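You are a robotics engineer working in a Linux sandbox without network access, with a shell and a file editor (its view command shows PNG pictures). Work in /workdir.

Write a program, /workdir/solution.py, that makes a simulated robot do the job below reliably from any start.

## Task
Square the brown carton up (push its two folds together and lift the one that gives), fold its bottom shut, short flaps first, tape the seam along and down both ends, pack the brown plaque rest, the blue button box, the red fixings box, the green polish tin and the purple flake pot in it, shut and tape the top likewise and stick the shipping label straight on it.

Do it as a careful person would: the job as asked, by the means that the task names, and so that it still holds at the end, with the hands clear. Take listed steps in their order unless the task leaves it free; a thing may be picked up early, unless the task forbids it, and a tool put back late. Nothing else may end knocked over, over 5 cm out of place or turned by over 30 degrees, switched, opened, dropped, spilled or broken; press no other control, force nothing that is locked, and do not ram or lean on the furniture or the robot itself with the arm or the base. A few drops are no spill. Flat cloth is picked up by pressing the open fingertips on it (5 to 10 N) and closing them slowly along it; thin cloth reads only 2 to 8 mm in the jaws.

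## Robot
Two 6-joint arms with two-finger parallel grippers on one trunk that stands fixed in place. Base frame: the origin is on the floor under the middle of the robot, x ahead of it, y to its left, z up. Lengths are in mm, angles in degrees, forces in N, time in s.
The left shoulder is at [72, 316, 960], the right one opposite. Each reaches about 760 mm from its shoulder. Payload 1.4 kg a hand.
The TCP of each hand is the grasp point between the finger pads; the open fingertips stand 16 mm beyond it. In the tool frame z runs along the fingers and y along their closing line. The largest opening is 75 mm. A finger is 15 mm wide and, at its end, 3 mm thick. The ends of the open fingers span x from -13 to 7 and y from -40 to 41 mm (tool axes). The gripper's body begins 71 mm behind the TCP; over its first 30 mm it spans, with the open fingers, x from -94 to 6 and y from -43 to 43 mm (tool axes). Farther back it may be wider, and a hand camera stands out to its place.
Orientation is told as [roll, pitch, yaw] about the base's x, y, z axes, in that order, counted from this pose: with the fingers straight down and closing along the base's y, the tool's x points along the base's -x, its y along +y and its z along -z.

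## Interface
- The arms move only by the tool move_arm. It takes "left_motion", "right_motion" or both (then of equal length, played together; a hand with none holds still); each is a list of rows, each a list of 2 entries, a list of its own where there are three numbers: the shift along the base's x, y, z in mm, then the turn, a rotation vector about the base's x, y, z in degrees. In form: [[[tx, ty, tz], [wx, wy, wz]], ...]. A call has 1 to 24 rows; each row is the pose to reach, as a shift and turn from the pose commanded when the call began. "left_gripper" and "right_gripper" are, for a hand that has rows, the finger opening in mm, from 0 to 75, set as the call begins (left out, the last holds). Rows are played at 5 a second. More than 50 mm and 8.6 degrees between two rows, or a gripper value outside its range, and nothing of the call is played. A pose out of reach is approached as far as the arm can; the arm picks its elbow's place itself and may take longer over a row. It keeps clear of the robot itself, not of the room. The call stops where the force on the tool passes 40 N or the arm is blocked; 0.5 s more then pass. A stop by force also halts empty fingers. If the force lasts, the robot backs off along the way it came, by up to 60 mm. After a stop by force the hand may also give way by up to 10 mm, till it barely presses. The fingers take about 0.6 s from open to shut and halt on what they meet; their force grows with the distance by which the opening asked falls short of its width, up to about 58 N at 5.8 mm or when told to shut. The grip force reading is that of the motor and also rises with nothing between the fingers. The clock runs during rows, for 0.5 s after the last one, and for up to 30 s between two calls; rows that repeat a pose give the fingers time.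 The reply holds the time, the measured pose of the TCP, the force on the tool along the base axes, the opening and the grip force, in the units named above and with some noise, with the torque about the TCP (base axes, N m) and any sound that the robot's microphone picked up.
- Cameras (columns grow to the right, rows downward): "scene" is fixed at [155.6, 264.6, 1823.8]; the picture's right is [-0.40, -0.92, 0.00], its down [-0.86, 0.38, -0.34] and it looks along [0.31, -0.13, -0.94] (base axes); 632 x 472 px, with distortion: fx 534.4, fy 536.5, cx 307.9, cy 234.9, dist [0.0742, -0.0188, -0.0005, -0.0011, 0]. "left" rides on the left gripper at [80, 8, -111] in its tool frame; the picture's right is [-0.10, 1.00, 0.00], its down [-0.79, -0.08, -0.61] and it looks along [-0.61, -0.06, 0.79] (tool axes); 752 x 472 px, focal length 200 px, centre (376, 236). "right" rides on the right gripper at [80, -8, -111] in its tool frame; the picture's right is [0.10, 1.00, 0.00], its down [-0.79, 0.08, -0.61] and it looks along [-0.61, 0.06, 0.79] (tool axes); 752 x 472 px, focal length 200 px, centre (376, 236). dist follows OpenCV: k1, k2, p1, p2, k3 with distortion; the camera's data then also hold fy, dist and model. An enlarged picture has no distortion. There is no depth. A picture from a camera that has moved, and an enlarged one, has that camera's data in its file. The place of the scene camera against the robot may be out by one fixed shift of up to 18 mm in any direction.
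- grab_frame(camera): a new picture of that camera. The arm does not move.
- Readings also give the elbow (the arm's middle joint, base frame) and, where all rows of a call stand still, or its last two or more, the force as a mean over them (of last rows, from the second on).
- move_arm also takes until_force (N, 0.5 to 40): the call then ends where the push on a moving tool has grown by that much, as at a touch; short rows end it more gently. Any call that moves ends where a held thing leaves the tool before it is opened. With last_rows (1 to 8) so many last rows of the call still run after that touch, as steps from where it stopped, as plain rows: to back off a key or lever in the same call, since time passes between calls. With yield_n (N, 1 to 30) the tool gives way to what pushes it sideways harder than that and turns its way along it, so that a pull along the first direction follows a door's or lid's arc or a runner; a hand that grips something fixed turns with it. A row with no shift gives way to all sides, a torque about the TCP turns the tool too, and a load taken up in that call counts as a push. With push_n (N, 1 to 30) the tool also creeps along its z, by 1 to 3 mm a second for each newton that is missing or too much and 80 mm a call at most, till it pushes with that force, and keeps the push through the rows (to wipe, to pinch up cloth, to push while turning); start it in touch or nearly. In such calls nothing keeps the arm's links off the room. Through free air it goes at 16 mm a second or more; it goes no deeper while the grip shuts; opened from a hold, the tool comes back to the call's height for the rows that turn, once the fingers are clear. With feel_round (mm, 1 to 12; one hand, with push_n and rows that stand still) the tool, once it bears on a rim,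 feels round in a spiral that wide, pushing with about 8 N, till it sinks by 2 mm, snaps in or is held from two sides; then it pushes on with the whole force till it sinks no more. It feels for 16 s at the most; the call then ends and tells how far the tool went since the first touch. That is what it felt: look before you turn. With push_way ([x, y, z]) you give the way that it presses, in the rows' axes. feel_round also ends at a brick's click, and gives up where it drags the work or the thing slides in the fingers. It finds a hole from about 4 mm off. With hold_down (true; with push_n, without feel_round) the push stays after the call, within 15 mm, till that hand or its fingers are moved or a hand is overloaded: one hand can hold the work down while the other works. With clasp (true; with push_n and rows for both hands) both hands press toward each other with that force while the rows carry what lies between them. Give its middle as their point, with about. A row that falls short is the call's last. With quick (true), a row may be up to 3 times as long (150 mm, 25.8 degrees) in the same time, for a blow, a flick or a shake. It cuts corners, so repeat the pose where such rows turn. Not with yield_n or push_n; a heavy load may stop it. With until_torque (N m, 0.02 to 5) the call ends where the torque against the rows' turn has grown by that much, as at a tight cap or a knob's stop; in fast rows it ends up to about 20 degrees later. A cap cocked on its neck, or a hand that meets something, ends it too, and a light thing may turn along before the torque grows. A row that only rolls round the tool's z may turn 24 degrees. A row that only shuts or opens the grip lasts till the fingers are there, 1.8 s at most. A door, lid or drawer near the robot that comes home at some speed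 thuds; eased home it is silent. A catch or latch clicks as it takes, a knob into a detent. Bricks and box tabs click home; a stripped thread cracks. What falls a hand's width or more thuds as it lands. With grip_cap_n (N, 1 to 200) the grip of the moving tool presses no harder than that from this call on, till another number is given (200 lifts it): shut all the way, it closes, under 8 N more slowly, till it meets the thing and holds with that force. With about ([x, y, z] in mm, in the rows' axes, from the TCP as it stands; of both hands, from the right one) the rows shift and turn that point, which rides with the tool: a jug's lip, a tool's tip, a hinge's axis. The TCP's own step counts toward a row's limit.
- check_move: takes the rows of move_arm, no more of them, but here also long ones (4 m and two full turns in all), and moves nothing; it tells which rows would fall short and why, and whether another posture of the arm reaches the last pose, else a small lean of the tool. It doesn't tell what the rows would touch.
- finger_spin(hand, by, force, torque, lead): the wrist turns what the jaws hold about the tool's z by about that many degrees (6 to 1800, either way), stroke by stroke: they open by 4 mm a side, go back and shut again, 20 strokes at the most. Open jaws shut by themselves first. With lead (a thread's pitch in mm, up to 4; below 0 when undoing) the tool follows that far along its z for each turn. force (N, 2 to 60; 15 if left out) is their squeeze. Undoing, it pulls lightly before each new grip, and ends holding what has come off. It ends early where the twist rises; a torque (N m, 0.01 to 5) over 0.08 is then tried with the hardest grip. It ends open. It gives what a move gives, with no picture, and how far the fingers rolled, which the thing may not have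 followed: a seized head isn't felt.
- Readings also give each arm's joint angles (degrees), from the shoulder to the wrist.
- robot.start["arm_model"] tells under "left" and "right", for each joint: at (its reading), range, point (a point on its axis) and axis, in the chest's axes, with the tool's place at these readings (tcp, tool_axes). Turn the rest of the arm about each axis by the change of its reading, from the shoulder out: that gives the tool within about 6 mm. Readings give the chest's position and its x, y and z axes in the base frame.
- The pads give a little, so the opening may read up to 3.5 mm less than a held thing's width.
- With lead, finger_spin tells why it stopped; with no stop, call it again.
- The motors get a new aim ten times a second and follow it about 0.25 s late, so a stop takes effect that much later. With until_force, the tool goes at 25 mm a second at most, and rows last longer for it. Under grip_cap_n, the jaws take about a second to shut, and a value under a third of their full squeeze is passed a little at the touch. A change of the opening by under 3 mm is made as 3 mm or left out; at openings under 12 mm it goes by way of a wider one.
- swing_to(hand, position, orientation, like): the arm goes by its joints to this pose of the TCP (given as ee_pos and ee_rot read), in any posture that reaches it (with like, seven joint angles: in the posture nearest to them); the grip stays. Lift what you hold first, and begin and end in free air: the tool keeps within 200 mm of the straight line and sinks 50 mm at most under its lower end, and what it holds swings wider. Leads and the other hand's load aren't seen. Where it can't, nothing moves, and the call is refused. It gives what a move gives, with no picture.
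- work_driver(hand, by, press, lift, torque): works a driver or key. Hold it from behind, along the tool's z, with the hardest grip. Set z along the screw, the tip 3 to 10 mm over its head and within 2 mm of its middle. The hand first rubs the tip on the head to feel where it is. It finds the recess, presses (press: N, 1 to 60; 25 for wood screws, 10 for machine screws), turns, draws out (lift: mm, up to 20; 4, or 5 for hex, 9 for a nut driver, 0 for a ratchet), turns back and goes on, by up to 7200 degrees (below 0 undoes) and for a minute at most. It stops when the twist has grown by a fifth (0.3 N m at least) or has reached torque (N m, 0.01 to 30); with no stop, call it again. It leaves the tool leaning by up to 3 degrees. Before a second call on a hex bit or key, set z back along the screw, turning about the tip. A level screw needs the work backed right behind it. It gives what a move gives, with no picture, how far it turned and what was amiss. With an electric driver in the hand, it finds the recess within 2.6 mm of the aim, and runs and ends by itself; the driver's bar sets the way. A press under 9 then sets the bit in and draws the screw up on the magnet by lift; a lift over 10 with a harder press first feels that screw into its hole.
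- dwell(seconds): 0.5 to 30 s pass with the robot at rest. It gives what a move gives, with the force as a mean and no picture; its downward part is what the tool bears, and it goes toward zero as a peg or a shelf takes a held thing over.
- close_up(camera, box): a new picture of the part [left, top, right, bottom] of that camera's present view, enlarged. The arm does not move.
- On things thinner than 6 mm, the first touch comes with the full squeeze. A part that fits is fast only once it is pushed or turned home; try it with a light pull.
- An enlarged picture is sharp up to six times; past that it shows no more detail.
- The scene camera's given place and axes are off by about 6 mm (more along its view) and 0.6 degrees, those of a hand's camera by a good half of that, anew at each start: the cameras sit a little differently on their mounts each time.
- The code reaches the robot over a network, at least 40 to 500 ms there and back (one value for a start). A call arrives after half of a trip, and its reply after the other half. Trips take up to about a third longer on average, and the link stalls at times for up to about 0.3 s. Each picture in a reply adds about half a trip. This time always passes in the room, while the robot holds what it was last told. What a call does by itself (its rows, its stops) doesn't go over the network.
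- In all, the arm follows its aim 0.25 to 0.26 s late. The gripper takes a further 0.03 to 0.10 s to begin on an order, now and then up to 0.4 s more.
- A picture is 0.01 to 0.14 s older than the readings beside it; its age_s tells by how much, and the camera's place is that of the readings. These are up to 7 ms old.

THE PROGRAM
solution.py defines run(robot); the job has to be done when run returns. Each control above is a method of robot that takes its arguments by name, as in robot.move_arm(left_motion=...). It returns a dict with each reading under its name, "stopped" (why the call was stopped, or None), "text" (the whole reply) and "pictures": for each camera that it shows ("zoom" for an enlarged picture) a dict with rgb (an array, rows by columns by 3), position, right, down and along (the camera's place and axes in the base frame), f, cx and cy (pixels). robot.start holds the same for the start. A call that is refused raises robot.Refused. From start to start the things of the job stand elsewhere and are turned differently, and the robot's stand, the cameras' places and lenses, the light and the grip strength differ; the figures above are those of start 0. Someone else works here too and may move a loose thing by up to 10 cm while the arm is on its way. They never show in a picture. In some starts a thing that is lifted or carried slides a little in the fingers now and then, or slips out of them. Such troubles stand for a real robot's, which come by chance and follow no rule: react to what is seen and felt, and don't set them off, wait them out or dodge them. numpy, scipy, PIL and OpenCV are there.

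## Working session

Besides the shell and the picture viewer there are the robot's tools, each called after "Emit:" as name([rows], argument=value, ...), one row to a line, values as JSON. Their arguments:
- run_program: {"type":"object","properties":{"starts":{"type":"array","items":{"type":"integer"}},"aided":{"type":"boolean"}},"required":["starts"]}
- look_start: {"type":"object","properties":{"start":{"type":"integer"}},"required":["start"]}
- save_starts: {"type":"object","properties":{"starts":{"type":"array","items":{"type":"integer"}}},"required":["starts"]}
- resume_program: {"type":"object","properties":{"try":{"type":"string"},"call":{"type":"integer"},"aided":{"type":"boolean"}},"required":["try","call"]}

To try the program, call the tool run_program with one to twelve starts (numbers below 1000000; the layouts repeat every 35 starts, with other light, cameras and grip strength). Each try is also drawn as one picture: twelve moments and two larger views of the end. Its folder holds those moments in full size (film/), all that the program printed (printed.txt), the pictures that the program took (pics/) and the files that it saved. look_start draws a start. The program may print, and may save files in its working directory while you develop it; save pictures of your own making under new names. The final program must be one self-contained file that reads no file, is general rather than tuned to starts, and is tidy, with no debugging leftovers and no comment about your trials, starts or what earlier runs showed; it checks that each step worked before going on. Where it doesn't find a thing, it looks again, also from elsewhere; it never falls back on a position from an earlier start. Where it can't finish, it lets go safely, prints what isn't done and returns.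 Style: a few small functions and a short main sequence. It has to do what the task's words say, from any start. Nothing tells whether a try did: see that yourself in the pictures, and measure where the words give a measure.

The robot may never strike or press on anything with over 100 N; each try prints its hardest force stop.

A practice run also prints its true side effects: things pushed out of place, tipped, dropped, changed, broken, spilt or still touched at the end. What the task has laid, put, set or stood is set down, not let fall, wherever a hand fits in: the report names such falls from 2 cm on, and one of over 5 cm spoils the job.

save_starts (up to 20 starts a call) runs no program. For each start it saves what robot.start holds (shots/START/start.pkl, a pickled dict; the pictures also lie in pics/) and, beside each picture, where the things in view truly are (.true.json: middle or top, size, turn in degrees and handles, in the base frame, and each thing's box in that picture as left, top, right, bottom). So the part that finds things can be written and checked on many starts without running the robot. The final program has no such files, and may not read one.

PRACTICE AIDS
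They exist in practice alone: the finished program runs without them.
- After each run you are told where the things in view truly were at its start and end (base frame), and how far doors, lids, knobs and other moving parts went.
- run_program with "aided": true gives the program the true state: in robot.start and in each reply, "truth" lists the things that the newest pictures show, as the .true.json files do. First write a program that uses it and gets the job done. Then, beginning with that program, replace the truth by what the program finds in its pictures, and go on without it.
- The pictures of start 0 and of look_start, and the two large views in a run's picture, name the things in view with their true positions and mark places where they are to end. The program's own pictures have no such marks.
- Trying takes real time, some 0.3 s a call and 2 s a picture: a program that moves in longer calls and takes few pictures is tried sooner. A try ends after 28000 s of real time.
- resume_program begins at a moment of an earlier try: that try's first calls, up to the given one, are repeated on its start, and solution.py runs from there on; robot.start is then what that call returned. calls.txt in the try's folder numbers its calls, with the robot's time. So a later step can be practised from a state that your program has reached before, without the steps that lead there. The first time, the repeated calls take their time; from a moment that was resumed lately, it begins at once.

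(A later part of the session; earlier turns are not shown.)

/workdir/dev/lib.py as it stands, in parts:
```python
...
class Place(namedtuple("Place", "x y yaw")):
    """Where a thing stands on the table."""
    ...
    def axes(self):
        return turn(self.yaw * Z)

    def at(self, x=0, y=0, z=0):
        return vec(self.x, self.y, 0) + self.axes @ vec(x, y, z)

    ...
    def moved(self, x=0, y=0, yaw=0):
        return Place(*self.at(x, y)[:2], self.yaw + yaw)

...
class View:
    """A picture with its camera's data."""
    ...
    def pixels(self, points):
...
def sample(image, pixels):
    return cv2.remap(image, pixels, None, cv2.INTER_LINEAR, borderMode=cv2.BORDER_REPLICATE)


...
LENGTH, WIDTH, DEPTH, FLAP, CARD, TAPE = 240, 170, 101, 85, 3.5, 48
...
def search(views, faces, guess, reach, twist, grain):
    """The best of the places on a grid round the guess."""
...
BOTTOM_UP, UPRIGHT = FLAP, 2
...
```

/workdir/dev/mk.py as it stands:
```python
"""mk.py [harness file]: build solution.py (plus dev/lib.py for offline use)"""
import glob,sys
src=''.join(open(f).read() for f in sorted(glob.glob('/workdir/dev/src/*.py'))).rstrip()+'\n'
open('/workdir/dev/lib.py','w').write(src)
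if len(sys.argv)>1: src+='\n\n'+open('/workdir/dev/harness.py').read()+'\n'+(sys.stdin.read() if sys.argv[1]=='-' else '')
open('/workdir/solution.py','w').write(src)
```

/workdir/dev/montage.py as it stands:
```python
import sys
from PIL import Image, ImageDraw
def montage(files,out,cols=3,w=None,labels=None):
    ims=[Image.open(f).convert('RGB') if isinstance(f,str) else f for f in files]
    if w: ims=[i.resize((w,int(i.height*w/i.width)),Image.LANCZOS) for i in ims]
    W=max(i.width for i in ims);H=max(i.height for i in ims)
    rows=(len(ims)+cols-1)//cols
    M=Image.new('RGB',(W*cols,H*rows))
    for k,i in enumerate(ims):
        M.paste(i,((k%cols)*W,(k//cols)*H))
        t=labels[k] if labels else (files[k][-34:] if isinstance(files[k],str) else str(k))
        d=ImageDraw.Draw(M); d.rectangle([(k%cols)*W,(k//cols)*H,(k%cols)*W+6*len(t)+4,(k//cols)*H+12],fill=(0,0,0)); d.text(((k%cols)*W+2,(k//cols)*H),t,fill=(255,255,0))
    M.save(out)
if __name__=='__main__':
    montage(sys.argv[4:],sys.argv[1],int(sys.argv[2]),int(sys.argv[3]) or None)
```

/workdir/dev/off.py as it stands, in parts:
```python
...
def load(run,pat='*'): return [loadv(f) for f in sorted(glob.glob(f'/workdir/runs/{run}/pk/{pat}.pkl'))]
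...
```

```bash
cd /workdir; grep -n "TAPED" runs/091_start89/log.txt; ls runs/091_start89/pics | tail -50 | tr '\n' ' '; cat dev/harness.py | head -150
```

```text
123:  TAPED 156 True
346:  TAPED 377 False
395:  TAPED 419 True
394_right.json 394_right.png 396_right.json 396_right.png 398_right.json 398_right.png 418_zoom.json 418_zoom.png 419_zoom.json 419_zoom.png 420_zoom.json 420_zoom.png 421_zoom.json 421_zoom.png 429_zoom.json 429_zoom.png 430_zoom.json 430_zoom.png 433_zoom.json 433_zoom.png 435_zoom.json 435_zoom.png 438_right.json 438_right.png 440_right.json 440_right.png 442_right.json 442_right.png 462_zoom.json 462_zoom.png 463_zoom.json 463_zoom.png 464_zoom.json 464_zoom.png 465_zoom.json 465_zoom.png 468_zoom.json 468_zoom.png 475_zoom.json 475_zoom.png 476_zoom.json 476_zoom.png 477_zoom.json 477_zoom.png 492_zoom.json 492_zoom.png 493_zoom.json 493_zoom.png 494_zoom.json 494_zoom.png import sys,os,pickle,time,traceback,copy
np.set_printoptions(precision=1,suppress=True,linewidth=170)
sys.stdout=open('log.txt','w',buffering=1)
H=dict(n=0,truth={},fresh={},t0=time.time(),seen={})
_call=Rig.call; _look=Rig.look; _best=best_fit; _glimpse=glimpse
def call(s,c,**k):
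    H['n']+=1; r=_call(s,c,**k); H['t']=s.reply.get('time',0)
    notes=[l[:170] for l in r.get('text','').split('\n') if not l.startswith(('left_','right_','time','chest')) and 'joints allow' not in l and 'stops so far' not in l] if c not in('grab_frame','close_up') else []
    if notes: print('  NOTE',H['n'],notes)
    if c in('move_arm','dwell'): print('    .',H['n'],'t%.0f'%H['t'],[f.name+':%d'%f.lineno for f in traceback.extract_stack() if f.name not in('call','play','move','both','swing','grip','wait','roll','take')][-1],*['%s %s e%s F%s w%.0f'%(h[0],s.where(h,s.aim[h].at).round().astype(int),(s.where(h,s.aim[h].at)-s.aim[h].point).round().astype(int),np.round(s.reply[h+'_wrist_force']).astype(int),s.width(h)) for h in SIDE if h+'_motion' in k])
    if r.get('truth') and c in('grab_frame','close_up'): H['fresh']={x['name'].replace('brown carton ','').replace('brown carton','carton'):x for x in r['truth']}; H['truth'].update(H['fresh']); H['seen'].update(H['fresh'])
    if c=='move_arm' and H.get('film'): snap(s)
    if c=='move_arm' and H.get('gun') and 'right' in s.load: print('  GUN',s.look('right').n)
    return r
def cart(T):
    out=''
    for a,b in (('left wall','right wall'),('carton','back wall')):
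        if a in T and b in T: out=' true %s'%((vec(*T[a]['centre'])+T[b]['centre'])/2).astype(int)
    if 'carton' in T: out+=' yaw %d tilt %d'%(T['carton']['yaw'],T['carton']['tilt'])
    return out+' '+' '.join('%s%d'%(''.join(w[0] for w in n.split()[:2]),x['now']) for n,x in sorted(T.items()) if 'now' in x and n not in('left wall','back wall') and (abs(x['now'])>=1 or 'wall' in n))
def snap(rig,cam=None,at=None,r=None):
    f=H.get('film') or (0,(430,0,80),260,'scene',()); c=vec(*(at if at is not None else f[1])); r=r or f[2]
    v=rig.look(cam or f[3],c+r*vec(X,-X,Y,-Y)*(.75,1,0)); T=v.truth
    print('   snap',v.n,cart(T),*['| %s %s y%d t%d'%(n[:10],vec(*x['centre']).astype(int),x.get('yaw',0),x.get('tilt',0)) for n,x in T.items() if any(w in n for w in f[4]) and 'centre' in x]); return v
def film(n,at=(430,0,80),r=260,cam='scene',names=()):
    global MOST_ROWS
    MOST_ROWS=n or 24; H['film']=n and (n,at,r,cam,names)
def look(s,cam,points=None):
    v=_look(s,cam,points); v.n=H['n']; v.truth=H['fresh']; os.makedirs('pk',exist_ok=True)
    d=dict(v.__dict__); d['rgb']=cv2.imencode('.png',d['rgb'])[1]; pickle.dump(d,open('pk/%03d_%s.pkl'%(H['n'],cam),'wb')); return v
def glimpse(rig,*a,**k):
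    L=sys._getframe(1).f_locals; H['name']=H.get('force') or L.get('name','label'); H['seen']={}; return _glimpse(rig,*a,**k)
def best_fit(views,shapes,guess,reach,twist):
    t=time.process_time(); R=_best(views,shapes,guess,reach,twist); r=(R[0],*R[1]); T=H['seen']; out=''
    pickle.dump(([v.n for v in views],shapes,tuple(guess),reach,twist,r[0],tuple(r[1]),r[2],H['name']),open('pk/%03d.fit'%H['n'],'wb'))
    if H['name']=='carton' and T: out=cart(T)
    else: out=''.join(' true %s yaw %s tilt %s'%(x.get('centre'),x.get('yaw'),x.get('tilt')) for n,x in T.items() if H['name'] in n and 'feeder' not in n)
    print('SEE',H['n'],'t%.0f'%H['t'],H['name'],r[0],vec(*r[1]),'off',vec(*r[1])-guess,'s%.2f cpu%.0f'%(r[2],time.process_time()-t)+out); return R
Rig.call=call; Rig.look=look
def keep(rig,bench,label):
    H['rb']=rig,bench
    d={k:v for k,v in rig.__dict__.items() if k not in('robot','reply','wide')}; d['aim']={h:tuple(a) for h,a in rig.aim.items()}; d['wide']={c:v.__dict__ for c,v in rig.wide.items()}
    d['load']={h:(tuple(l[0]),)+tuple(l[1:]) for h,l in rig.load.items()}; d['obstacles']=getattr(bench,'obstacles',None); b={k:tuple(v) for k,v in bench.__dict__.items() if isinstance(v,Place)}
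    pickle.dump((d,b,[tuple(p) for p in bench.items.values()],{k:v for k,v in rig.reply.items() if k!='pictures'}),open('state_%d.pkl'%H['n'],'wb')); print('==',H['n'],'t%.0f'%H['t'],'real %.0f'%(time.time()-H['t0']),label)
def resumed(robot,run,n):
    d,b,items,reply=pickle.load(open(f'/workdir/runs/{run}/state_{n}.pkl','rb')); rig=Rig.__new__(Rig); rig.__dict__=d; rig.robot=robot; rig.reply=reply; H['n']=n; H['t']=reply['time']
    rig.aim={h:Aim(*a) for h,a in d['aim'].items()}; rig.load={h:Load(Aim(*l[0]),*l[1:]) for h,l in d['load'].items() if len(l)==4}
    for c,x in list(d['wide'].items()): rig.wide[c]=View.__new__(View); rig.wide[c].__dict__=x
    bench=Bench.__new__(Bench); bench.__dict__={k:Place(*v) for k,v in b.items()}; bench.items={i:Place(*p) for i,p in zip(ITEMS,items)}; bench.obstacles=d.pop('obstacles',None); bench.__dict__.setdefault('packing',bench.spot); H['rb']=rig,bench; return rig,bench
def kept(f):
    def g(rig,bench,*a,**k): keep(rig,bench,f.__name__); return f(rig,bench,*a,**k)
    return g
for _n in 'turn_over bring fold_short_flaps fold_long_flaps take_gun lay_gun_down take_item'.split(): globals()[_n]=kept(globals()[_n])
STEPS=[(a,kept(f)) for a,f in STEPS]
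def rest_of(rig,bench,first,last=99):
    for _,f in STEPS[first:last]: f(rig,bench)
_let_go=let_go
def let_go(rig):
    print('EXC failed',['%s:%d'%(f.name,f.lineno) for f in traceback.extract_tb(sys.exc_info()[2])][-7:])
    if 'rb' in H: keep(*H['rb'],'failed')
    _let_go(rig)
main=run
def run(robot):
    try: main(robot)
    except BaseException as e: print('EXC',repr(e)[:300],['%s:%d'%(f.name,f.lineno) for f in traceback.extract_tb(e.__traceback__)][-7:])
    if 'rb' in H: keep(*H['rb'],'end')

_ho=handle_edges; _it=is_taped; _st=still_there
def handle_edges(rig):
    m=_ho(rig); t=sys._getframe(1).f_locals.get('seated') if sys._getframe(1).f_code.co_name=='sits_firmly' else None
    print('  HANDLE',H['n'],'seat' if t is None else '%.2f'%(cv2.matchTemplate(m,t,cv2.TM_CCORR).max()/(t*t).sum()),H['fresh'].get('red tape gun',{}).get('tilt')); return m
def still_there(rig,hand,*a):
    L=sys._getframe(1).f_locals; H['force']=L['item'].name if 'item' in L else 'tape gun'; r=_st(rig,hand,*a); del H['force']; print('  STILL',H['n'],r); return r
def is_taped(*a): r=_it(*a); print('  TAPED',H['n'],r); return r
def midway(robot,run,state,n):
    rig,bench=resumed(robot,run,state); rig.reply=robot.start; H['n']=n; rig.take_over(); return rig,bench
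_si=shows_inside
def shows_inside(rig,bench,item):
    H['force']=item.name; r=_si(rig,bench,item); del H['force']; print('  INSIDE',H['n'],r); return r
```

```bash
cd /workdir/dev; cat src/1_core.py
```

```text
"""Erects, tapes, packs and labels a carton with two light arms.

Units are mm, degrees and N. Places are in the base frame, with heights counted from the table top.
"""
from collections import namedtuple
from contextlib import contextmanager, suppress
from functools import cached_property

import cv2
import numpy as np
from scipy.optimize import least_squares
from scipy.sparse import coo_matrix
from scipy.sparse.csgraph import connected_components
from scipy.spatial.transform import Rotation

X, Y, Z = np.eye(3)
ZERO = np.zeros(3)
SIDE = {"left": 1, "right": -1}
CAMERAS = ("scene", *SIDE)
DOWN = np.diag([-1.0, 1.0, -1.0])
TIP, TIP_EDGE = 16 * Z, 16 * Z + 7 * X
MOST_ROWS = 24


class Failed(Exception):
    """A step did not work."""


class Stopped(Failed):
    """An arm ran into something."""


# ---------------------------------------------------------------- geometry

def vec(*values):
    return np.array(values, float)


def unit(v):
    return v / np.linalg.norm(v, axis=-1, keepdims=True)


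def cos(angle):
    return np.cos(np.radians(angle))


def sin(angle):
    return np.sin(np.radians(angle))


def turn(rotation_vector):
    return Rotation.from_rotvec(rotation_vector, degrees=True).as_matrix()


def turn_of(matrix):
    return Rotation.from_matrix(matrix).as_rotvec(degrees=True)


def wrap(angle, period=360):
    return (angle + period / 2) % period - period / 2


class Place(namedtuple("Place", "x y yaw")):
    """Where a thing stands on the table."""

    @property
    def axes(self):
        return turn(self.yaw * Z)

    def at(self, x=0, y=0, z=0):
        return vec(self.x, self.y, 0) + self.axes @ vec(x, y, z)

    def local(self, points):
        return (points - self.at()) @ self.axes

    def outer(self, points):
        return points @ self.axes.T + self.at()

    def moved(self, x=0, y=0, yaw=0):
        return Place(*self.at(x, y)[:2], self.yaw + yaw)

    def aim(self, point, axes, force=ZERO, at=TIP):
        return Aim(self.at(*point), self.axes @ axes, self.axes @ force, at)

    def near(self, other, distance, angle=180):
        return np.linalg.norm(self.at() - other.at()) <= distance and abs(wrap(self.yaw - other.yaw)) <= angle

    def covers(self, other, length, width):
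        """Whether the other place lies in a rectangle round this one."""
        x, y, _ = self.local(other.at())
        return abs(x) < length / 2 and abs(y) < width / 2


# ---------------------------------------------------------------- arm model

WRIST_TO_TCP = vec(44, 0, 166.3)
SHOULDER, UPPER_ARM, FOREARM, WRIST, ELBOW_BEND = 20, 264, 252.25, 74, 13.765
JOINT_LOW, JOINT_HIGH = vec(-146, -86, 25, -86, 5, -116), vec(171, 116, 173, 86, 175, 116)
JOINT_ROOM = vec(2, 2, 19, 3, 4, 3), vec(2, 2, 2, 3, 4, 3)
JOINT_STIFFNESS = vec(110, 110, 110, 17, 17, 14) * np.radians(1000)


class Aim(namedtuple("Aim", "point axes force at", defaults=(ZERO, TIP))):
    """The tool's point `at` is to be at `point` and to push there with `force`."""

    def shifted(self, shift):
        return self._replace(point=self.point + shift)


Load = namedtuple("Load", "home width weight middle", defaults=(0, ZERO))


def pointing(yaw=0, tilt=0, lean=0):
    """Tool axes: the fingers tilt from straight down toward `yaw`, and lean to the left of that."""
    return turn(yaw * Z) @ turn(lean * X) @ turn(-tilt * Y) @ DOWN


def chain(hand, q):
    """TCP, tool axes, and a point and the direction of each joint's axis."""
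    s = SIDE[hand]
    out = vec(cos(q[0]), -s * sin(q[0]), 0)
    across = vec(-out[1], out[0], 0)
    pitch = q[1] + q[2] + q[3]
    links = [vec(60, 300 * s, 960), SHOULDER * out]
    for length, angle in ((UPPER_ARM, q[1]), (FOREARM, q[1] + q[2] - ELBOW_BEND), (WRIST, pitch), (0, 0)):
        links.append(length * (out * sin(angle) + Z * cos(angle)))
    points = np.cumsum(links, axis=0)
    normal, ahead = out * cos(pitch) - Z * sin(pitch), out * sin(pitch) + Z * cos(pitch)
    z = ahead * sin(q[4]) - s * across * cos(q[4])
    y = across * sin(q[4]) + s * ahead * cos(q[4])
    c, r = cos(q[5]), -s * sin(q[5])
    tool = np.column_stack([c * normal + r * y, c * y - r * normal, z])
    directions = np.array([-s * Z, across, across, across, -s * normal, -s * z])
    return points[-1] + tool @ WRIST_TO_TCP, tool, points, directions


def forward(hand, q):
    return chain(hand, q)[:2]


def inverse(hand, tcp, tool):
    """The joint angles, elbow up, that give this pose."""
    s = SIDE[hand]
    wrist = tcp - tool @ WRIST_TO_TCP - vec(60, 300 * s, 960)
    azimuth = np.degrees(np.arctan2(wrist[1], wrist[0]))
    pitch, lean, roll = Rotation.from_matrix(turn(-azimuth * Z) @ tool).as_euler("YXZ", degrees=True)
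    pitch = wrap(pitch - 150) + 150
    out, up = np.hypot(*wrist[:2]) - SHOULDER - WRIST * sin(pitch), wrist[2] - WRIST * cos(pitch)
    elbow = (out ** 2 + up ** 2 - UPPER_ARM ** 2 - FOREARM ** 2) / (2 * UPPER_ARM * FOREARM)
    elbow = np.degrees(np.arccos(np.clip(elbow, -1, 1)))
    lift = np.degrees(np.arctan2(out, up) - np.arctan2(FOREARM * sin(elbow), UPPER_ARM + FOREARM * cos(elbow)))
    elbow += ELBOW_BEND
    return vec(-s * azimuth, lift, elbow, pitch - lift - elbow, 90 - s * lean, -s * roll)


def torques(hand, q, force, at):
    tcp, tool, points, directions = chain(hand, q)
    return (np.cross(tcp + tool @ at - points, force) * directions).sum(1)


def sag(hand, q):
    """Play and bending of the joints under the hand's weight."""
    lever = torques(hand, q, -Z, vec(-44, 0, -130))
    return vec(0, 0, 0, .2, .3, 0) * np.tanh(lever / 15) + vec(0, .3, .2, 0, 0, 0) * lever / 300


# ---------------------------------------------------------------- cameras

class View:
    """A picture with its camera's data."""
    joints, opening = None, 0

    def __init__(self, camera, picture):
        self.camera, self.rgb = camera, np.asarray(picture["rgb"], np.uint8)
        self.focal = vec(picture["f"], picture.get("fy", picture["f"]))
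        self.centre = vec(picture["cx"], picture["cy"]) - .5
        self.lens = vec(*picture.get("dist", [0] * 5))
        self.size = vec(*self.rgb.shape[1::-1])
        self.eye = vec(*picture["position"])
        self.axes = Rotation.from_matrix(np.column_stack([picture[k] for k in ("right", "down", "along")])).as_matrix()

    def pixels(self, points):
        d = (points - self.eye) @ self.axes
        depth = np.maximum(d[..., 2], 1e-3)
        x, y = d[..., 0] / depth, d[..., 1] / depth
        if self.lens.any():
            k1, k2, p1, p2, k3 = self.lens
            r = np.minimum(x * x + y * y, 1.5)
            gain = 1 + r * (k1 + r * (k2 + r * k3))
            x, y = x * gain + 2 * p1 * x * y + p2 * (r + 2 * x * x), y * gain + 2 * p2 * x * y + p1 * (r + 2 * y * y)
        return np.clip(np.stack([x, y], -1) * self.focal + self.centre, -1e4, 1e4).astype(np.float32)

    @cached_property
    def edges(self):
        """Direction (as a doubled angle) and local distinctness of edges."""
        tones = blurred(np.sqrt(np.float32(self.rgb)), 1)
        down, right = np.gradient(tones - .6 * tones.mean(2, keepdims=True), axis=(0, 1))
        energy = (right ** 2 + down ** 2).sum(2)
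        field = np.dstack([(right ** 2 - down ** 2).sum(2), 2 * (right * down).sum(2)])
        return field / (blurred(energy, 3) + 4 * np.median(energy) + 1e-4)[..., None]

    def blank(self, points):
        """Greys out the part of the picture that a thing with these corners takes up."""
        self.rgb = cv2.fillConvexPoly(self.rgb.copy(), cv2.convexHull(np.int32(self.pixels(points))), (128, 128, 128))

    def shows(self, pixels):
        """Which pixels lie in the picture and are not hidden by the camera's own hand."""
        u, v = pixels[..., 0], pixels[..., 1]
        shown = (u >= 1) & (v >= 1) & (u <= self.size[0] - 2) & (v <= self.size[1] - 2)
        if self.camera in SIDE:
            x, y = abs(u - self.centre[0]) / self.focal[0] - self.opening / 290, (v - self.centre[1]) / self.focal[1]
            shown &= (y < -.15) | (x > .17 + .7 * y) | (x < -.02) & (y < .33)
        return shown


def blurred(image, sigma):
    return cv2.GaussianBlur(image, (0, 0), max(sigma, .7))


def sample(image, pixels):
    return cv2.remap(image, pixels, None, cv2.INTER_LINEAR, borderMode=cv2.BORDER_REPLICATE)


# ---------------------------------------------------------------- the robot, with its errors taken out

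class Rig:
    """Moves the hands to true aims: it allows for joint offsets and sag, and pushes by the joints' stiffness."""

    def __init__(self, robot):
        self.robot, self.reply, self.heard = robot, robot.start, ""
        self.table = 740 * Z
        self.errors = {"left": np.zeros(12), "right": np.zeros(12), "scene": np.zeros(6)}
        self.load = {}
        self.wide = {camera: View(camera, picture) for camera, picture in robot.start["pictures"].items()}
        self.mount = {}
        for hand in SIDE:
            tcp, tool = self.read_pose(hand)
            self.mount[hand] = tool.T @ (self.wide[hand].eye - tcp), tool.T @ self.wide[hand].axes
        self.joints, self.sent, self.aim, self.adrift = {}, {}, {}, set()
        self.take_over()

    def call(self, control, **arguments):
        try:
            reply = getattr(self.robot, control)(**arguments)
        except self.robot.Refused as refusal:
            raise Stopped(f"{control} was refused: {refusal}")
        if "left_ee_pos" in reply:
            self.reply = reply
        self.heard += " ".join(line for line in reply.get("text", "").split("\n") if "heard" in line)
        return reply

    def listen(self):
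        """The sounds since this was last asked."""
        heard, self.heard = self.heard, ""
        return heard

    def read_pose(self, hand):
        tool = Rotation.from_euler("xyz", self.reply[hand + "_ee_rot"], degrees=True).as_matrix() @ DOWN
        return vec(*self.reply[hand + "_ee_pos"]), tool

    def read_joints(self, hand):
        return np.delete(self.reply[hand + "_joint angles"], 2)

    def width(self, hand):
        return self.reply[hand + "_width"]

    def holds(self, hand):
        return hand in self.load and abs(self.width(hand) - self.load[hand].width) < 7

    def true_pose(self, hand, q):
        tcp, tool = forward(hand, q + self.errors[hand][:6] + sag(hand, q))
        return tcp - self.table, tool

    def where(self, hand, at=TIP):
        tcp, tool = self.true_pose(hand, self.read_joints(hand))
        return tcp + tool @ at

    def lag(self, hand):
        return self.aim[hand].point - self.where(hand, self.aim[hand].at)

    def span(self):
        return np.linalg.norm(self.where("left") - self.where("right"))

    def posture(self, hand, q):
        tcp, tool = self.true_pose(hand, q)
        return Aim(tcp + tool @ TIP, tool)

    def take_over(self):
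        """Goes on from where the arms are."""
        for hand in SIDE:
            self.joints[hand], self.sent[hand] = self.read_joints(hand), self.read_pose(hand)
            self.aim[hand] = self.posture(hand, self.joints[hand])
            self.adrift.add(hand)

    def room(self, hand, aim):
        """How far the joints stay from their limits at this aim."""
        q = inverse(hand, aim.point + self.table - aim.axes @ aim.at, aim.axes) - self.errors[hand][:6]
        return min((q - JOINT_LOW - JOINT_ROOM[0]).min(), (JOINT_HIGH - JOINT_ROOM[1] - q).min())

    def solve(self, hand, aim):
        """The joint command for an aim. Out of reach, the tool leans and the point is kept."""
        point, offset = aim.point + self.table, self.errors[hand][:6]
        low, high = JOINT_LOW + JOINT_ROOM[0] + offset, JOINT_HIGH - JOINT_ROOM[1] + offset

        def miss(q):
            tcp, tool = forward(hand, q)
            return np.r_[tcp + tool @ aim.at - point, .3 * turn_of(tool @ aim.axes.T)]

        q = inverse(hand, point - aim.axes @ aim.at, aim.axes)
        if (q < low).any() or (q > high).any():
            q = least_squares(miss, np.clip(q, low + 1, high - 1), bounds=(low, high), ftol=1e-4).x
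        torque = torques(hand, q, aim.force, aim.at)
        if self.holds(hand):
            torque += torques(hand, q, self.load[hand].weight * Z, self.load[hand].middle)
        return np.clip(q - offset - sag(hand, q) + torque / JOINT_STIFFNESS, JOINT_LOW, JOINT_HIGH)

    def play(self, paths, grip=None, rest=0, **options):
        """Runs through lists of joint commands, of one length for both hands."""
        rows = {hand: [] for hand in paths}
        for goals in zip(*paths.values()):
            count = 1
            while True:
                leg = {hand: [forward(hand, q) for q in np.linspace(self.joints[hand], goal, count + 1)]
                       for hand, goal in zip(paths, goals)}
                longest = max(stride(a, b, 44, 8) for poses in leg.values() for a, b in zip(poses, poses[1:]))
                if longest <= 1:
                    break
                count = int(np.ceil(count * longest))
            for hand, goal in zip(paths, goals):
                rows[hand] += leg[hand][1:]
                self.joints[hand] = goal
        rows = {hand: poses + poses[-1:] * rest for hand, poses in rows.items()}
        for first in range(0, max(map(len, rows.values())), MOST_ROWS):
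            arguments = dict(options)
            for hand in rows:
                (tcp, tool), part = self.sent[hand], rows[hand][first:first + MOST_ROWS]
                arguments[hand + "_motion"] = [[(p - tcp).tolist(), turn_of(r @ tool.T).tolist()] for p, r in part]
                if grip is not None and first == 0:
                    arguments[hand + "_gripper"] = float(grip)
                self.sent[hand] = part[-1]
            self.check(self.call("move_arm", **arguments))

    def check(self, reply):
        if reply["stopped"] or "out of reach" in reply["text"] and not self.adrift:
            self.take_over()
            raise Stopped(reply["stopped"] or "a pose is out of reach")

    def move(self, left=(), right=(), step=40, **options):
        """Moves along straight lines through each hand's aims, by at most `step` a row."""
        ways = {hand: way for hand, way in zip(SIDE, (left, right)) if way}
        paths = {hand: [] for hand in ways}
        for i in range(max(map(len, ways.values()))):
            legs = {}
            for hand, way in ways.items():
                old, new = self.aim[hand], way[min(i, len(way) - 1)]
                legs[hand] = old.shifted(old.axes @ (new.at - old.at)), new
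                self.aim[hand] = new
            count = max(1, int(np.ceil(max(stride(*leg, step, 7) for leg in legs.values()))))
            for hand, leg in legs.items():
                paths[hand] += [self.solve(hand, between(*leg, (k + 1) / count)) for k in range(count)]
        self.play(paths, **options)

    def both(self, aim, stages, **options):
        """Moves both hands through aim(hand, *stage)."""
        self.move(*([aim(hand, *stage) for stage in stages] for hand in SIDE), **options)

    def swing(self, grip=None, rest=0, **aims):
        """Goes through free air by the joints."""
        self.aim.update(aims)
        self.play({hand: [self.solve(hand, aim)] for hand, aim in aims.items()}, grip, rest)
        for hand in sorted(self.adrift.intersection(aims)):
            self.settle(hand)

    def grip(self, hand, opening, force=200):
        self.load.pop(hand, None)
        self.move(**{hand: [self.aim[hand]]}, grip=min(opening, 75), grip_cap_n=force, rest=4)

    def take(self, hand, load, force=200):
        """Shuts the fingers and tells whether they hold the load."""
        self.grip(hand, 0, force)
        self.load[hand] = load
        return self.holds(hand)

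    def put_back(self, hand):
        """Sets down what the hand holds, along an arc that lays it level if its heavy end has sunk."""
        if self.holds(hand):
            home, width, _, middle = self.load[hand]
            arc = (200, .7), (110, .55), (60, .2), (25, .05), (2, 0)
            way = [home.shifted(up * Z + share * home.axes @ middle) for up, share in arc]
            self.swing(**{hand: way[0]})
            self.move(**{hand: way[1:]}, step=12)
            del self.load[hand]
            self.move(**{hand: [home]}, rest=1)
            self.grip(hand, width + 33)
            self.move(**{hand: [home.shifted(170 * Z)]})

    def wait(self, seconds):
        self.call("dwell", seconds=seconds)

    def shifted(self, hand, *shifts):
        return [self.aim[hand].shifted(shift)._replace(force=ZERO) for shift in shifts]

    def settle(self, hand):
        """After a stop, makes the commanded pose known again by an absolute move on the spot."""
        self.adrift.remove(hand)
        tcp, tool = self.sent[hand] = forward(hand, self.joints[hand])
        angles = Rotation.from_matrix(tool @ DOWN).as_euler("xyz", degrees=True)
        self.check(self.call("swing_to", hand=hand, position=tcp.tolist(), orientation=angles.tolist(),
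                             like=np.insert(self.joints[hand], 2, 0).tolist()))

    @contextmanager
    def backing_off(self):
        """Where an arm is stopped, both hands draw back, so that the step can be tried again."""
        try:
            yield
        except Stopped as stop:
            print(f"Backing off: {stop}")
            self.draw_back()

    def draw_back(self):
        for hand in reversed(SIDE):
            self.aim[hand] = self.posture(hand, self.read_joints(hand))
            back = -50 * self.aim[hand].axes[:, 2]
            up = max(200 - self.aim[hand].point[2], 100 if self.holds(hand) else 55)
            self.move(**{hand: self.shifted(hand, back, back + up * Z)})

    def camera_pose(self, camera, q, errors):
        if camera == "scene":
            return self.wide[camera].eye + errors[:3] - self.table, turn(errors[3:]) @ self.wide[camera].axes
        tcp, tool = forward(camera, q + errors[:6] + sag(camera, q))
        eye, frame = self.mount[camera]
        return tcp + tool @ (eye + errors[6:9]) - self.table, tool @ turn(errors[9:]) @ frame

    def look(self, camera, points=None):
        """A new picture, enlarged to the part that holds these points."""
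        q = self.read_joints(camera) if camera in SIDE else None
        eye, frame = self.camera_pose(camera, q, self.errors[camera])
        if points is None:
            view = View(camera, self.call("grab_frame", camera=camera)["pictures"][camera])
        else:
            wide, d = self.wide[camera], (points - eye) @ frame
            pixels = np.clip(d[:, :2] / np.maximum(d[:, 2:], 1) * wide.focal + wide.centre, 0, wide.size)
            half = wide.size * np.clip((np.ptp(pixels, axis=0) / wide.size).max(), 1 / 6, .98) / 2
            middle = np.clip((pixels.min(0) + pixels.max(0)) / 2, half, wide.size - half)
            box = np.r_[middle - half, middle + half].astype(int).tolist()
            view = View(camera, self.call("close_up", camera=camera, box=box)["pictures"]["zoom"])
        view.eye, view.axes, view.joints, view.opening = eye, frame, q, self.reply.get(camera + "_width", 0)
        return view


def stride(a, b, distance, angle):
    """How many steps of this distance and angle lie between two poses."""
    return max(np.linalg.norm(b[0] - a[0]) / distance, np.linalg.norm(turn_of(b[1] @ a[1].T)) / angle)


def between(a, b, share):
    return Aim(a.point + share * (b.point - a.point), turn(share * turn_of(b.axes @ a.axes.T)) @ a.axes,
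               a.force + share * (b.force - a.force), b.at)
```

```bash
cd /workdir/dev; python mk.py; cat off.py | head -40; sed -n 340,347p ../runs/091_start89/log.txt; cat > tp.py <<'E'
import sys,glob,re,pickle
from lib import *
np.set_printoptions(precision=2,suppress=True,linewidth=200)
def loadv(f):
    d=pickle.load(open(f,'rb')); v=View.__new__(View); v.__dict__=d; v.rgb=cv2.imdecode(d['rgb'],1); return v
for run in sorted(sum((glob.glob('/workdir/runs/%s_start*'%r) for r in sys.argv[1:]),[])):
    L=open(run+'/log.txt').read().split('\n'); k=0
    for i,l in enumerate(L):
        if 'TAPED' in l:
            n=int(l.split()[1]); see=[x for x in L[:i] if x.startswith('SEE')][-1]
            p=Place(*map(float,re.search(r'\[(.*?)\]',see).group(1).split())); seam=p.moved(yaw=90)
            top=(BOTTOM_UP if not any('pack' in x and '==' in x for x in L[:i]) else UPRIGHT)+DEPTH+4
            view=loadv(run+'/pk/%03d_right.pkl'%n)
            middles = [seam.at(x, 0, top) for x in range(-110, 111, 10)]
            middles += [seam.at(-LENGTH / 2 - CARD, 0, top - z) for z in (14, 24, 34)]
            points = np.array(middles)[:, None] + np.r_[-12:-3, 4:13, -60:-51, 52:61][:, None] * seam.axes[:, 1]
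            rgb = sample(view.rgb, view.pixels(points)) + 1.0
            w = np.log(rgb[..., 0] / rgb[..., 2]).reshape(len(points), 4, -1).mean(2)
            d=(w[:, :2].min(1) - w[:, 2:].mean(1))
            if d.min()<.2: 
                print(run[-11:],n,top,l.split()[2],'min %.2f at %d'%(d.min(),d.argmin()),'med %.2f'%np.median(d),d[[0,1,20,21,22,23,24,25]])
            if d.min()<.06:
                im=view.rgb[...,::-1].copy()
                for q in view.pixels(points).reshape(-1,2): cv2.circle(im,tuple(int(x) for x in q),1,(255,0,0))
                cv2.imwrite('/workdir/view/m1.png',im)
E
python tp.py 079 086 087 091
```

```text
import sys,os,glob,pickle,time,types; sys.path.insert(0,'/workdir/dev')
import lib
from lib import *
from PIL import Image
from montage import montage
np.set_printoptions(precision=1,suppress=True,linewidth=170)
def loadv(f):
    v=View.__new__(View); v.__dict__=pickle.load(open(f,'rb')); v.rgb=cv2.imdecode(v.rgb,1); return v
def load(run,pat='*'): return [loadv(f) for f in sorted(glob.glob(f'/workdir/runs/{run}/pk/{pat}.pkl'))]
def surveyed(run,fresh=False):
    d=f'/workdir/runs/{run}/'; rig=Rig(types.SimpleNamespace(start=pickle.load(open(d+'start.pkl','rb')))); V=load(run)[:26]
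    if fresh or not os.path.exists(d+'ba.pkl'): P=adjust(rig,V); pickle.dump((rig.errors,P),open(d+'ba.pkl','wb'))
    rig.errors,P=pickle.load(open(d+'ba.pkl','rb'))
    for v in V: v.eye,v.axes=rig.camera_pose(v.camera,v.joints,rig.errors[v.camera])
    T={}
    for v in V: T.update(v.truth)
    return rig,V,P,T
def show(ims,cols,width=None,labels=None,name='m1'): montage([Image.fromarray(np.uint8(np.clip(i,0,255))).convert('RGB') for i in ims],f'/workdir/view/{name}.png',cols,width,labels or ['']*len(ims))
RUNS=['043_start%d'%s for s in (0,2,3,4,6,11,15,22,29,33)]
    . 369 t815 put_back:391 r [ 306 -398   50] e[-3  0  4] F[ 0  0 -3] w22
    . 370 t817 put_back:393 r [ 307 -398   45] e[-3  1  1] F[-3  0  3] w22
    . 371 t818 put_back:394 r [ 308 -398   45] e[-2  0  1] F[-1  0  2] w55
    . 372 t820 put_back:395 r [ 316 -401  212] e[ 7 -3 -2] F[ 1  0 -1] w55
    . 373 t823 stand_back:599 l [332 195 369] e[ 2 -1 -1] F[ 0 -1 -2] w0 r [ 331 -346  369] e[ 1 -2 -1] F[ 1  0 -1] w55
SEE 376 t823 carton 90 [453.3 -40.4 -78.7] off [0.6 6.1 0.5] s0.76 cpu1
  TAPED 377 False
== 377 t823 real 1311 bring
079_start35 169 190 True min 0.20 at 24 med 0.56 [0.76 0.74 0.5  0.5  0.52 0.24 0.2  0.21]
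079_start35 397 107 True min 0.15 at 24 med 0.62 [0.71 0.71 0.58 0.58 0.6  0.16 0.15 0.17]
079_start36 352 107 True min 0.18 at 25 med 0.59 [0.77 0.76 0.52 0.53 0.53 0.22 0.21 0.18]
079_start42 380 107 True min 0.19 at 25 med 0.67 [0.72 0.72 0.63 0.62 0.73 0.21 0.2  0.19]
079_start46 373 107 True min 0.15 at 25 med 0.64 [0.77 0.76 0.57 0.57 0.63 0.18 0.16 0.15]
079_start51 378 107 True min 0.17 at 25 med 0.61 [0.75 0.72 0.57 0.58 0.59 0.21 0.2  0.17]
086_start39 177 190 True min 0.16 at 25 med 0.51 [0.77 0.75 0.43 0.42 0.42 0.21 0.18 0.16]
086_start39 388 107 True min 0.17 at 23 med 0.63 [0.7  0.72 0.56 0.56 0.56 0.17 0.17 0.17]
086_start41 358 107 True min 0.19 at 25 med 0.63 [0.83 0.81 0.56 0.54 0.67 0.22 0.19 0.19]
086_start43 210 190 True min 0.18 at 25 med 0.57 [0.77 0.76 0.49 0.49 0.68 0.26 0.21 0.18]
086_start43 466 107 True min 0.17 at 25 med 0.64 [0.74 0.75 0.59 0.59 0.63 0.18 0.17 0.17]
086_start62 177 190 True min 0.14 at 25 med 0.59 [0.79 0.78 0.52 0.52 0.58 0.19 0.16 0.14]
086_start62 395 107 True min 0.14 at 25 med 0.66 [0.72 0.74 0.62 0.61 0.63 0.15 0.16 0.14]
086_start68 432 107 True min 0.17 at 25 med 0.60 [0.69 0.68 0.59 0.6  0.63 0.22 0.18 0.17]
087_start57 425 107 True min 0.18 at 25 med 0.59 [0.7  0.71 0.56 0.55 0.57 0.25 0.19 0.18]
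087_start58 163 190 True min 0.13 at 25 med 0.44 [0.72 0.71 0.36 0.36 0.45 0.16 0.14 0.13]
087_start58 370 107 True min 0.15 at 24 med 0.54 [0.7  0.7  0.45 0.46 0.49 0.16 0.15 0.15]
087_start60 371 107 True min 0.17 at 25 med 0.62 [0.71 0.72 0.59 0.6  0.61 0.23 0.19 0.17]
087_start61 370 107 True min 0.17 at 25 med 0.58 [0.63 0.65 0.51 0.51 0.54 0.19 0.18 0.17]
087_start63 385 107 True min 0.18 at 25 med 0.63 [0.74 0.73 0.6  0.6  0.6  0.22 0.2  0.18]
087_start64 370 107 True min 0.18 at 25 med 0.63 [0.76 0.75 0.57 0.57 0.57 0.2  0.18 0.18]
087_start67 185 190 True min 0.19 at 25 med 0.43 [0.65 0.64 0.34 0.35 0.57 0.24 0.2  0.19]
087_start67 452 107 True min 0.17 at 24 med 0.52 [0.68 0.68 0.45 0.45 0.48 0.19 0.17 0.17]
087_start70 163 190 True min 0.16 at 25 med 0.48 [0.73 0.71 0.4  0.39 0.63 0.25 0.17 0.16]
087_start70 387 107 True min 0.13 at 23 med 0.57 [0.7  0.72 0.51 0.52 0.53 0.13 0.13 0.14]
091_start80 393 107 True min 0.15 at 24 med 0.64 [0.72 0.72 0.62 0.62 0.67 0.17 0.15 0.16]
091_start86 156 190 True min 0.16 at 25 med 0.53 [0.79 0.76 0.46 0.48 0.75 0.2  0.18 0.16]
091_start86 363 107 True min 0.13 at 25 med 0.62 [0.77 0.75 0.59 0.6  0.6  0.14 0.15 0.13]
091_start87 383 107 True min 0.17 at 25 med 0.62 [0.78 0.78 0.55 0.56 0.58 0.18 0.19 0.17]
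091_start88 363 107 True min 0.20 at 25 med 0.62 [0.74 0.75 0.6  0.6  0.6  0.22 0.21 0.2 ]
091_start89 156 190 True min 0.12 at 21 med 0.37 [0.78 0.74 0.14 0.12 0.29 0.28 0.27 0.27]
091_start89 377 107 False min 0.04 at 21 med 0.39 [0.79 0.77 0.08 0.04 0.05 0.39 0.39 0.42]
091_start91 382 107 True min 0.18 at 25 med 0.58 [0.72 0.7  0.52 0.52 0.57 0.2  0.19 0.18]
091_start92 363 107 True min 0.17 at 25 med 0.62 [0.72 0.72 0.58 0.58 0.6  0.21 0.2  0.17]
091_start93 363 107 True min 0.20 at 24 med 0.67 [0.78 0.75 0.61 0.61 0.62 0.22 0.2  0.2 ]
```

View /workdir/view/m1.png

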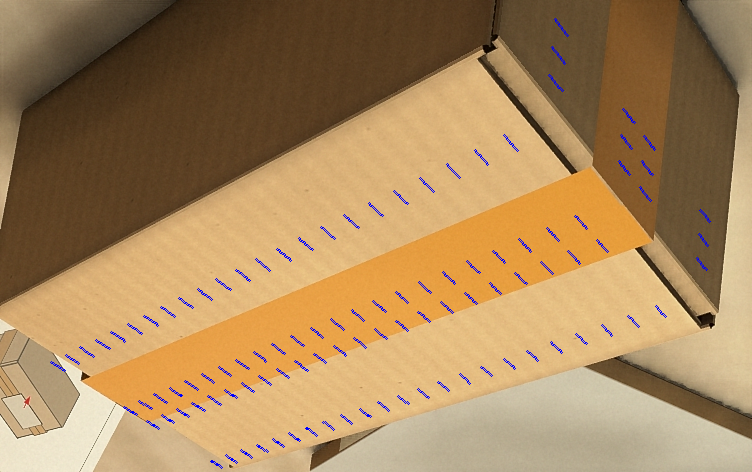

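```bash
cd /workdir; grep -n -B12 -A8 "leant" runs/091_start80/log.txt | cut -c1-220 | head -60; cat runs/091_start80/printed.txt | tail -20 | cut -c1-400; ls runs/091_start80 | head -20; ./G 091_start80 262 272
```

```text
217-SEE 258 t570 carton -40 [424.4  78.9   2.4] off [0.  0.7 0.2] s0.97 cpu2
218-== 258 t570 real 948 take_item
219-    . 259 t577 home_in:816 l [540 590  29] e[ 0 -2 -1] F[0 1 2] w66
220-SEE 260 t577 brown plaque rest at rest [542.9 596.7  40. ] off [2.2 4.4 0.7] s1.17 cpu1
221-    . 261 t580 take_item:1362 l [543 597  95] e[0 0 0] F[-5 -2  0] w66
222-SEE 262 t580 brown plaque rest at rest [570.2 612.5  39.3] off [27.2 15.9 -0.7] s0.55 cpu1
223-  STILL 262 True
224-    . 263 t584 take_item:1366 l [542 596  33] e[-1  0  3] F[-2 -1  1] w66
225-    . 264 t587 take_item:1367 l [543 597  28] e[ 0  0 -2] F[4 2 0] w42
226-    . 265 t589 put_item:1381 l [542 595 236] e[-1 -2 -4] F[5 3 0] w42
227-    . 266 t593 put_item:1382 l [443 101 258] e[ 0 -3 -6] F[ 5 -4  1] w42
228-    . 267 t595 put_item:1383 l [458 106  73] e[-6  1 -1] F[-4  2  0] w42
229:  NOTE 268 ['the left forearm leant on something, up to 5 N']
230-    . 268 t598 put_item:1384 l [463 111  28] e[0 1 6] F[-2  3  4] w42
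231:  NOTE 269 ['the left forearm leant on something, up to 6 N']
232-    . 269 t600 put_item:1385 l [468 109  26] e[ 5 -2  4] F[-1  1  2] w51
233-    . 270 t602 put_item:1386 l [451 105 248] e[ 8 -4  1] F[-2  2 -1] w51
234-    . 271 t603 shows_inside:1393 l [446 109 248] e[ 3 -1  1] F[-4  2 -2] w51
235-SEE 272 t603 brown plaque rest packed [469.8 100.9  93.2] off [17.2 -4.5 53.2] s0.78 cpu1
236-  INSIDE 272 True
237-    . 273 t607 stand_back:599 l [329 346 367] e[-1  2 -3] F[1 0 1] w51 r [ 329 -198  369] e[-1 -1 -1] F[0 0 0] w0
238-SEE 276 t607 carton -40 [424.4  78.2   2.4] off [ 0.  -0.7  0. ] s0.94 cpu2
239-== 276 t607 real 994 take_item
calls.txt
film
film.png
log.txt
pics
pk
printed.txt
solution.py
state_107.pkl
state_121.pkl
state_130.pkl
state_153.pkl
state_163.pkl
state_184.pkl
state_196.pkl
state_208.pkl
state_222.pkl
state_240.pkl
state_258.pkl
state_276.pkl
SEE 262 t580 brown plaque rest at rest [570.2 612.5 39.3] off [27.2 15.9 -0.7] s0.55 cpu1
 STILL 262 True
 . 263 t584 take_item:1366 l [542 596 33] e[-1 0 3] F[-2 -1 1] w66
 . 264 t587 take_item:1367 l [543 597 28] e[0 0 -2] F[4 2 0] w42
 . 265 t589 put_item:1381 l [542 595 236] e[-1 -2 -4] F[5 3 0] w42
 . 266 t593 put_item:1382 l [443 101 258] e[0 -3 -6] F[5 -4 1] w42
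 . 267 t595 put_item:1383 l [458 106 73] e[-6 1 -1] F[-4 2 0] w42
 NOTE 268 ['the left forearm leant on something, up to 5 N']
 . 268 t598 put_item:1384 l [463 111 28] e[0 1 6] F[-2 3 4] w42
 NOTE 269 ['the left forearm leant on something, up to 6 N']
 . 269 t600 put_item:1385 l [468 109 26] e[5 -2 4] F[-1 1 2] w51
 . 270 t602 put_item:1386 l [451 105 248] e[8 -4 1] F[-2 2 -1] w51
 . 271 t603 shows_inside:1393 l [446 109 248] e[3 -1 1] F[-4 2 -2] w51
SEE 272 t603 brown plaque rest packed [469.8 100.9 93.2] off [17.2 -4.5 53.2] s0.78 cpu1
 INSIDE 272 True
```

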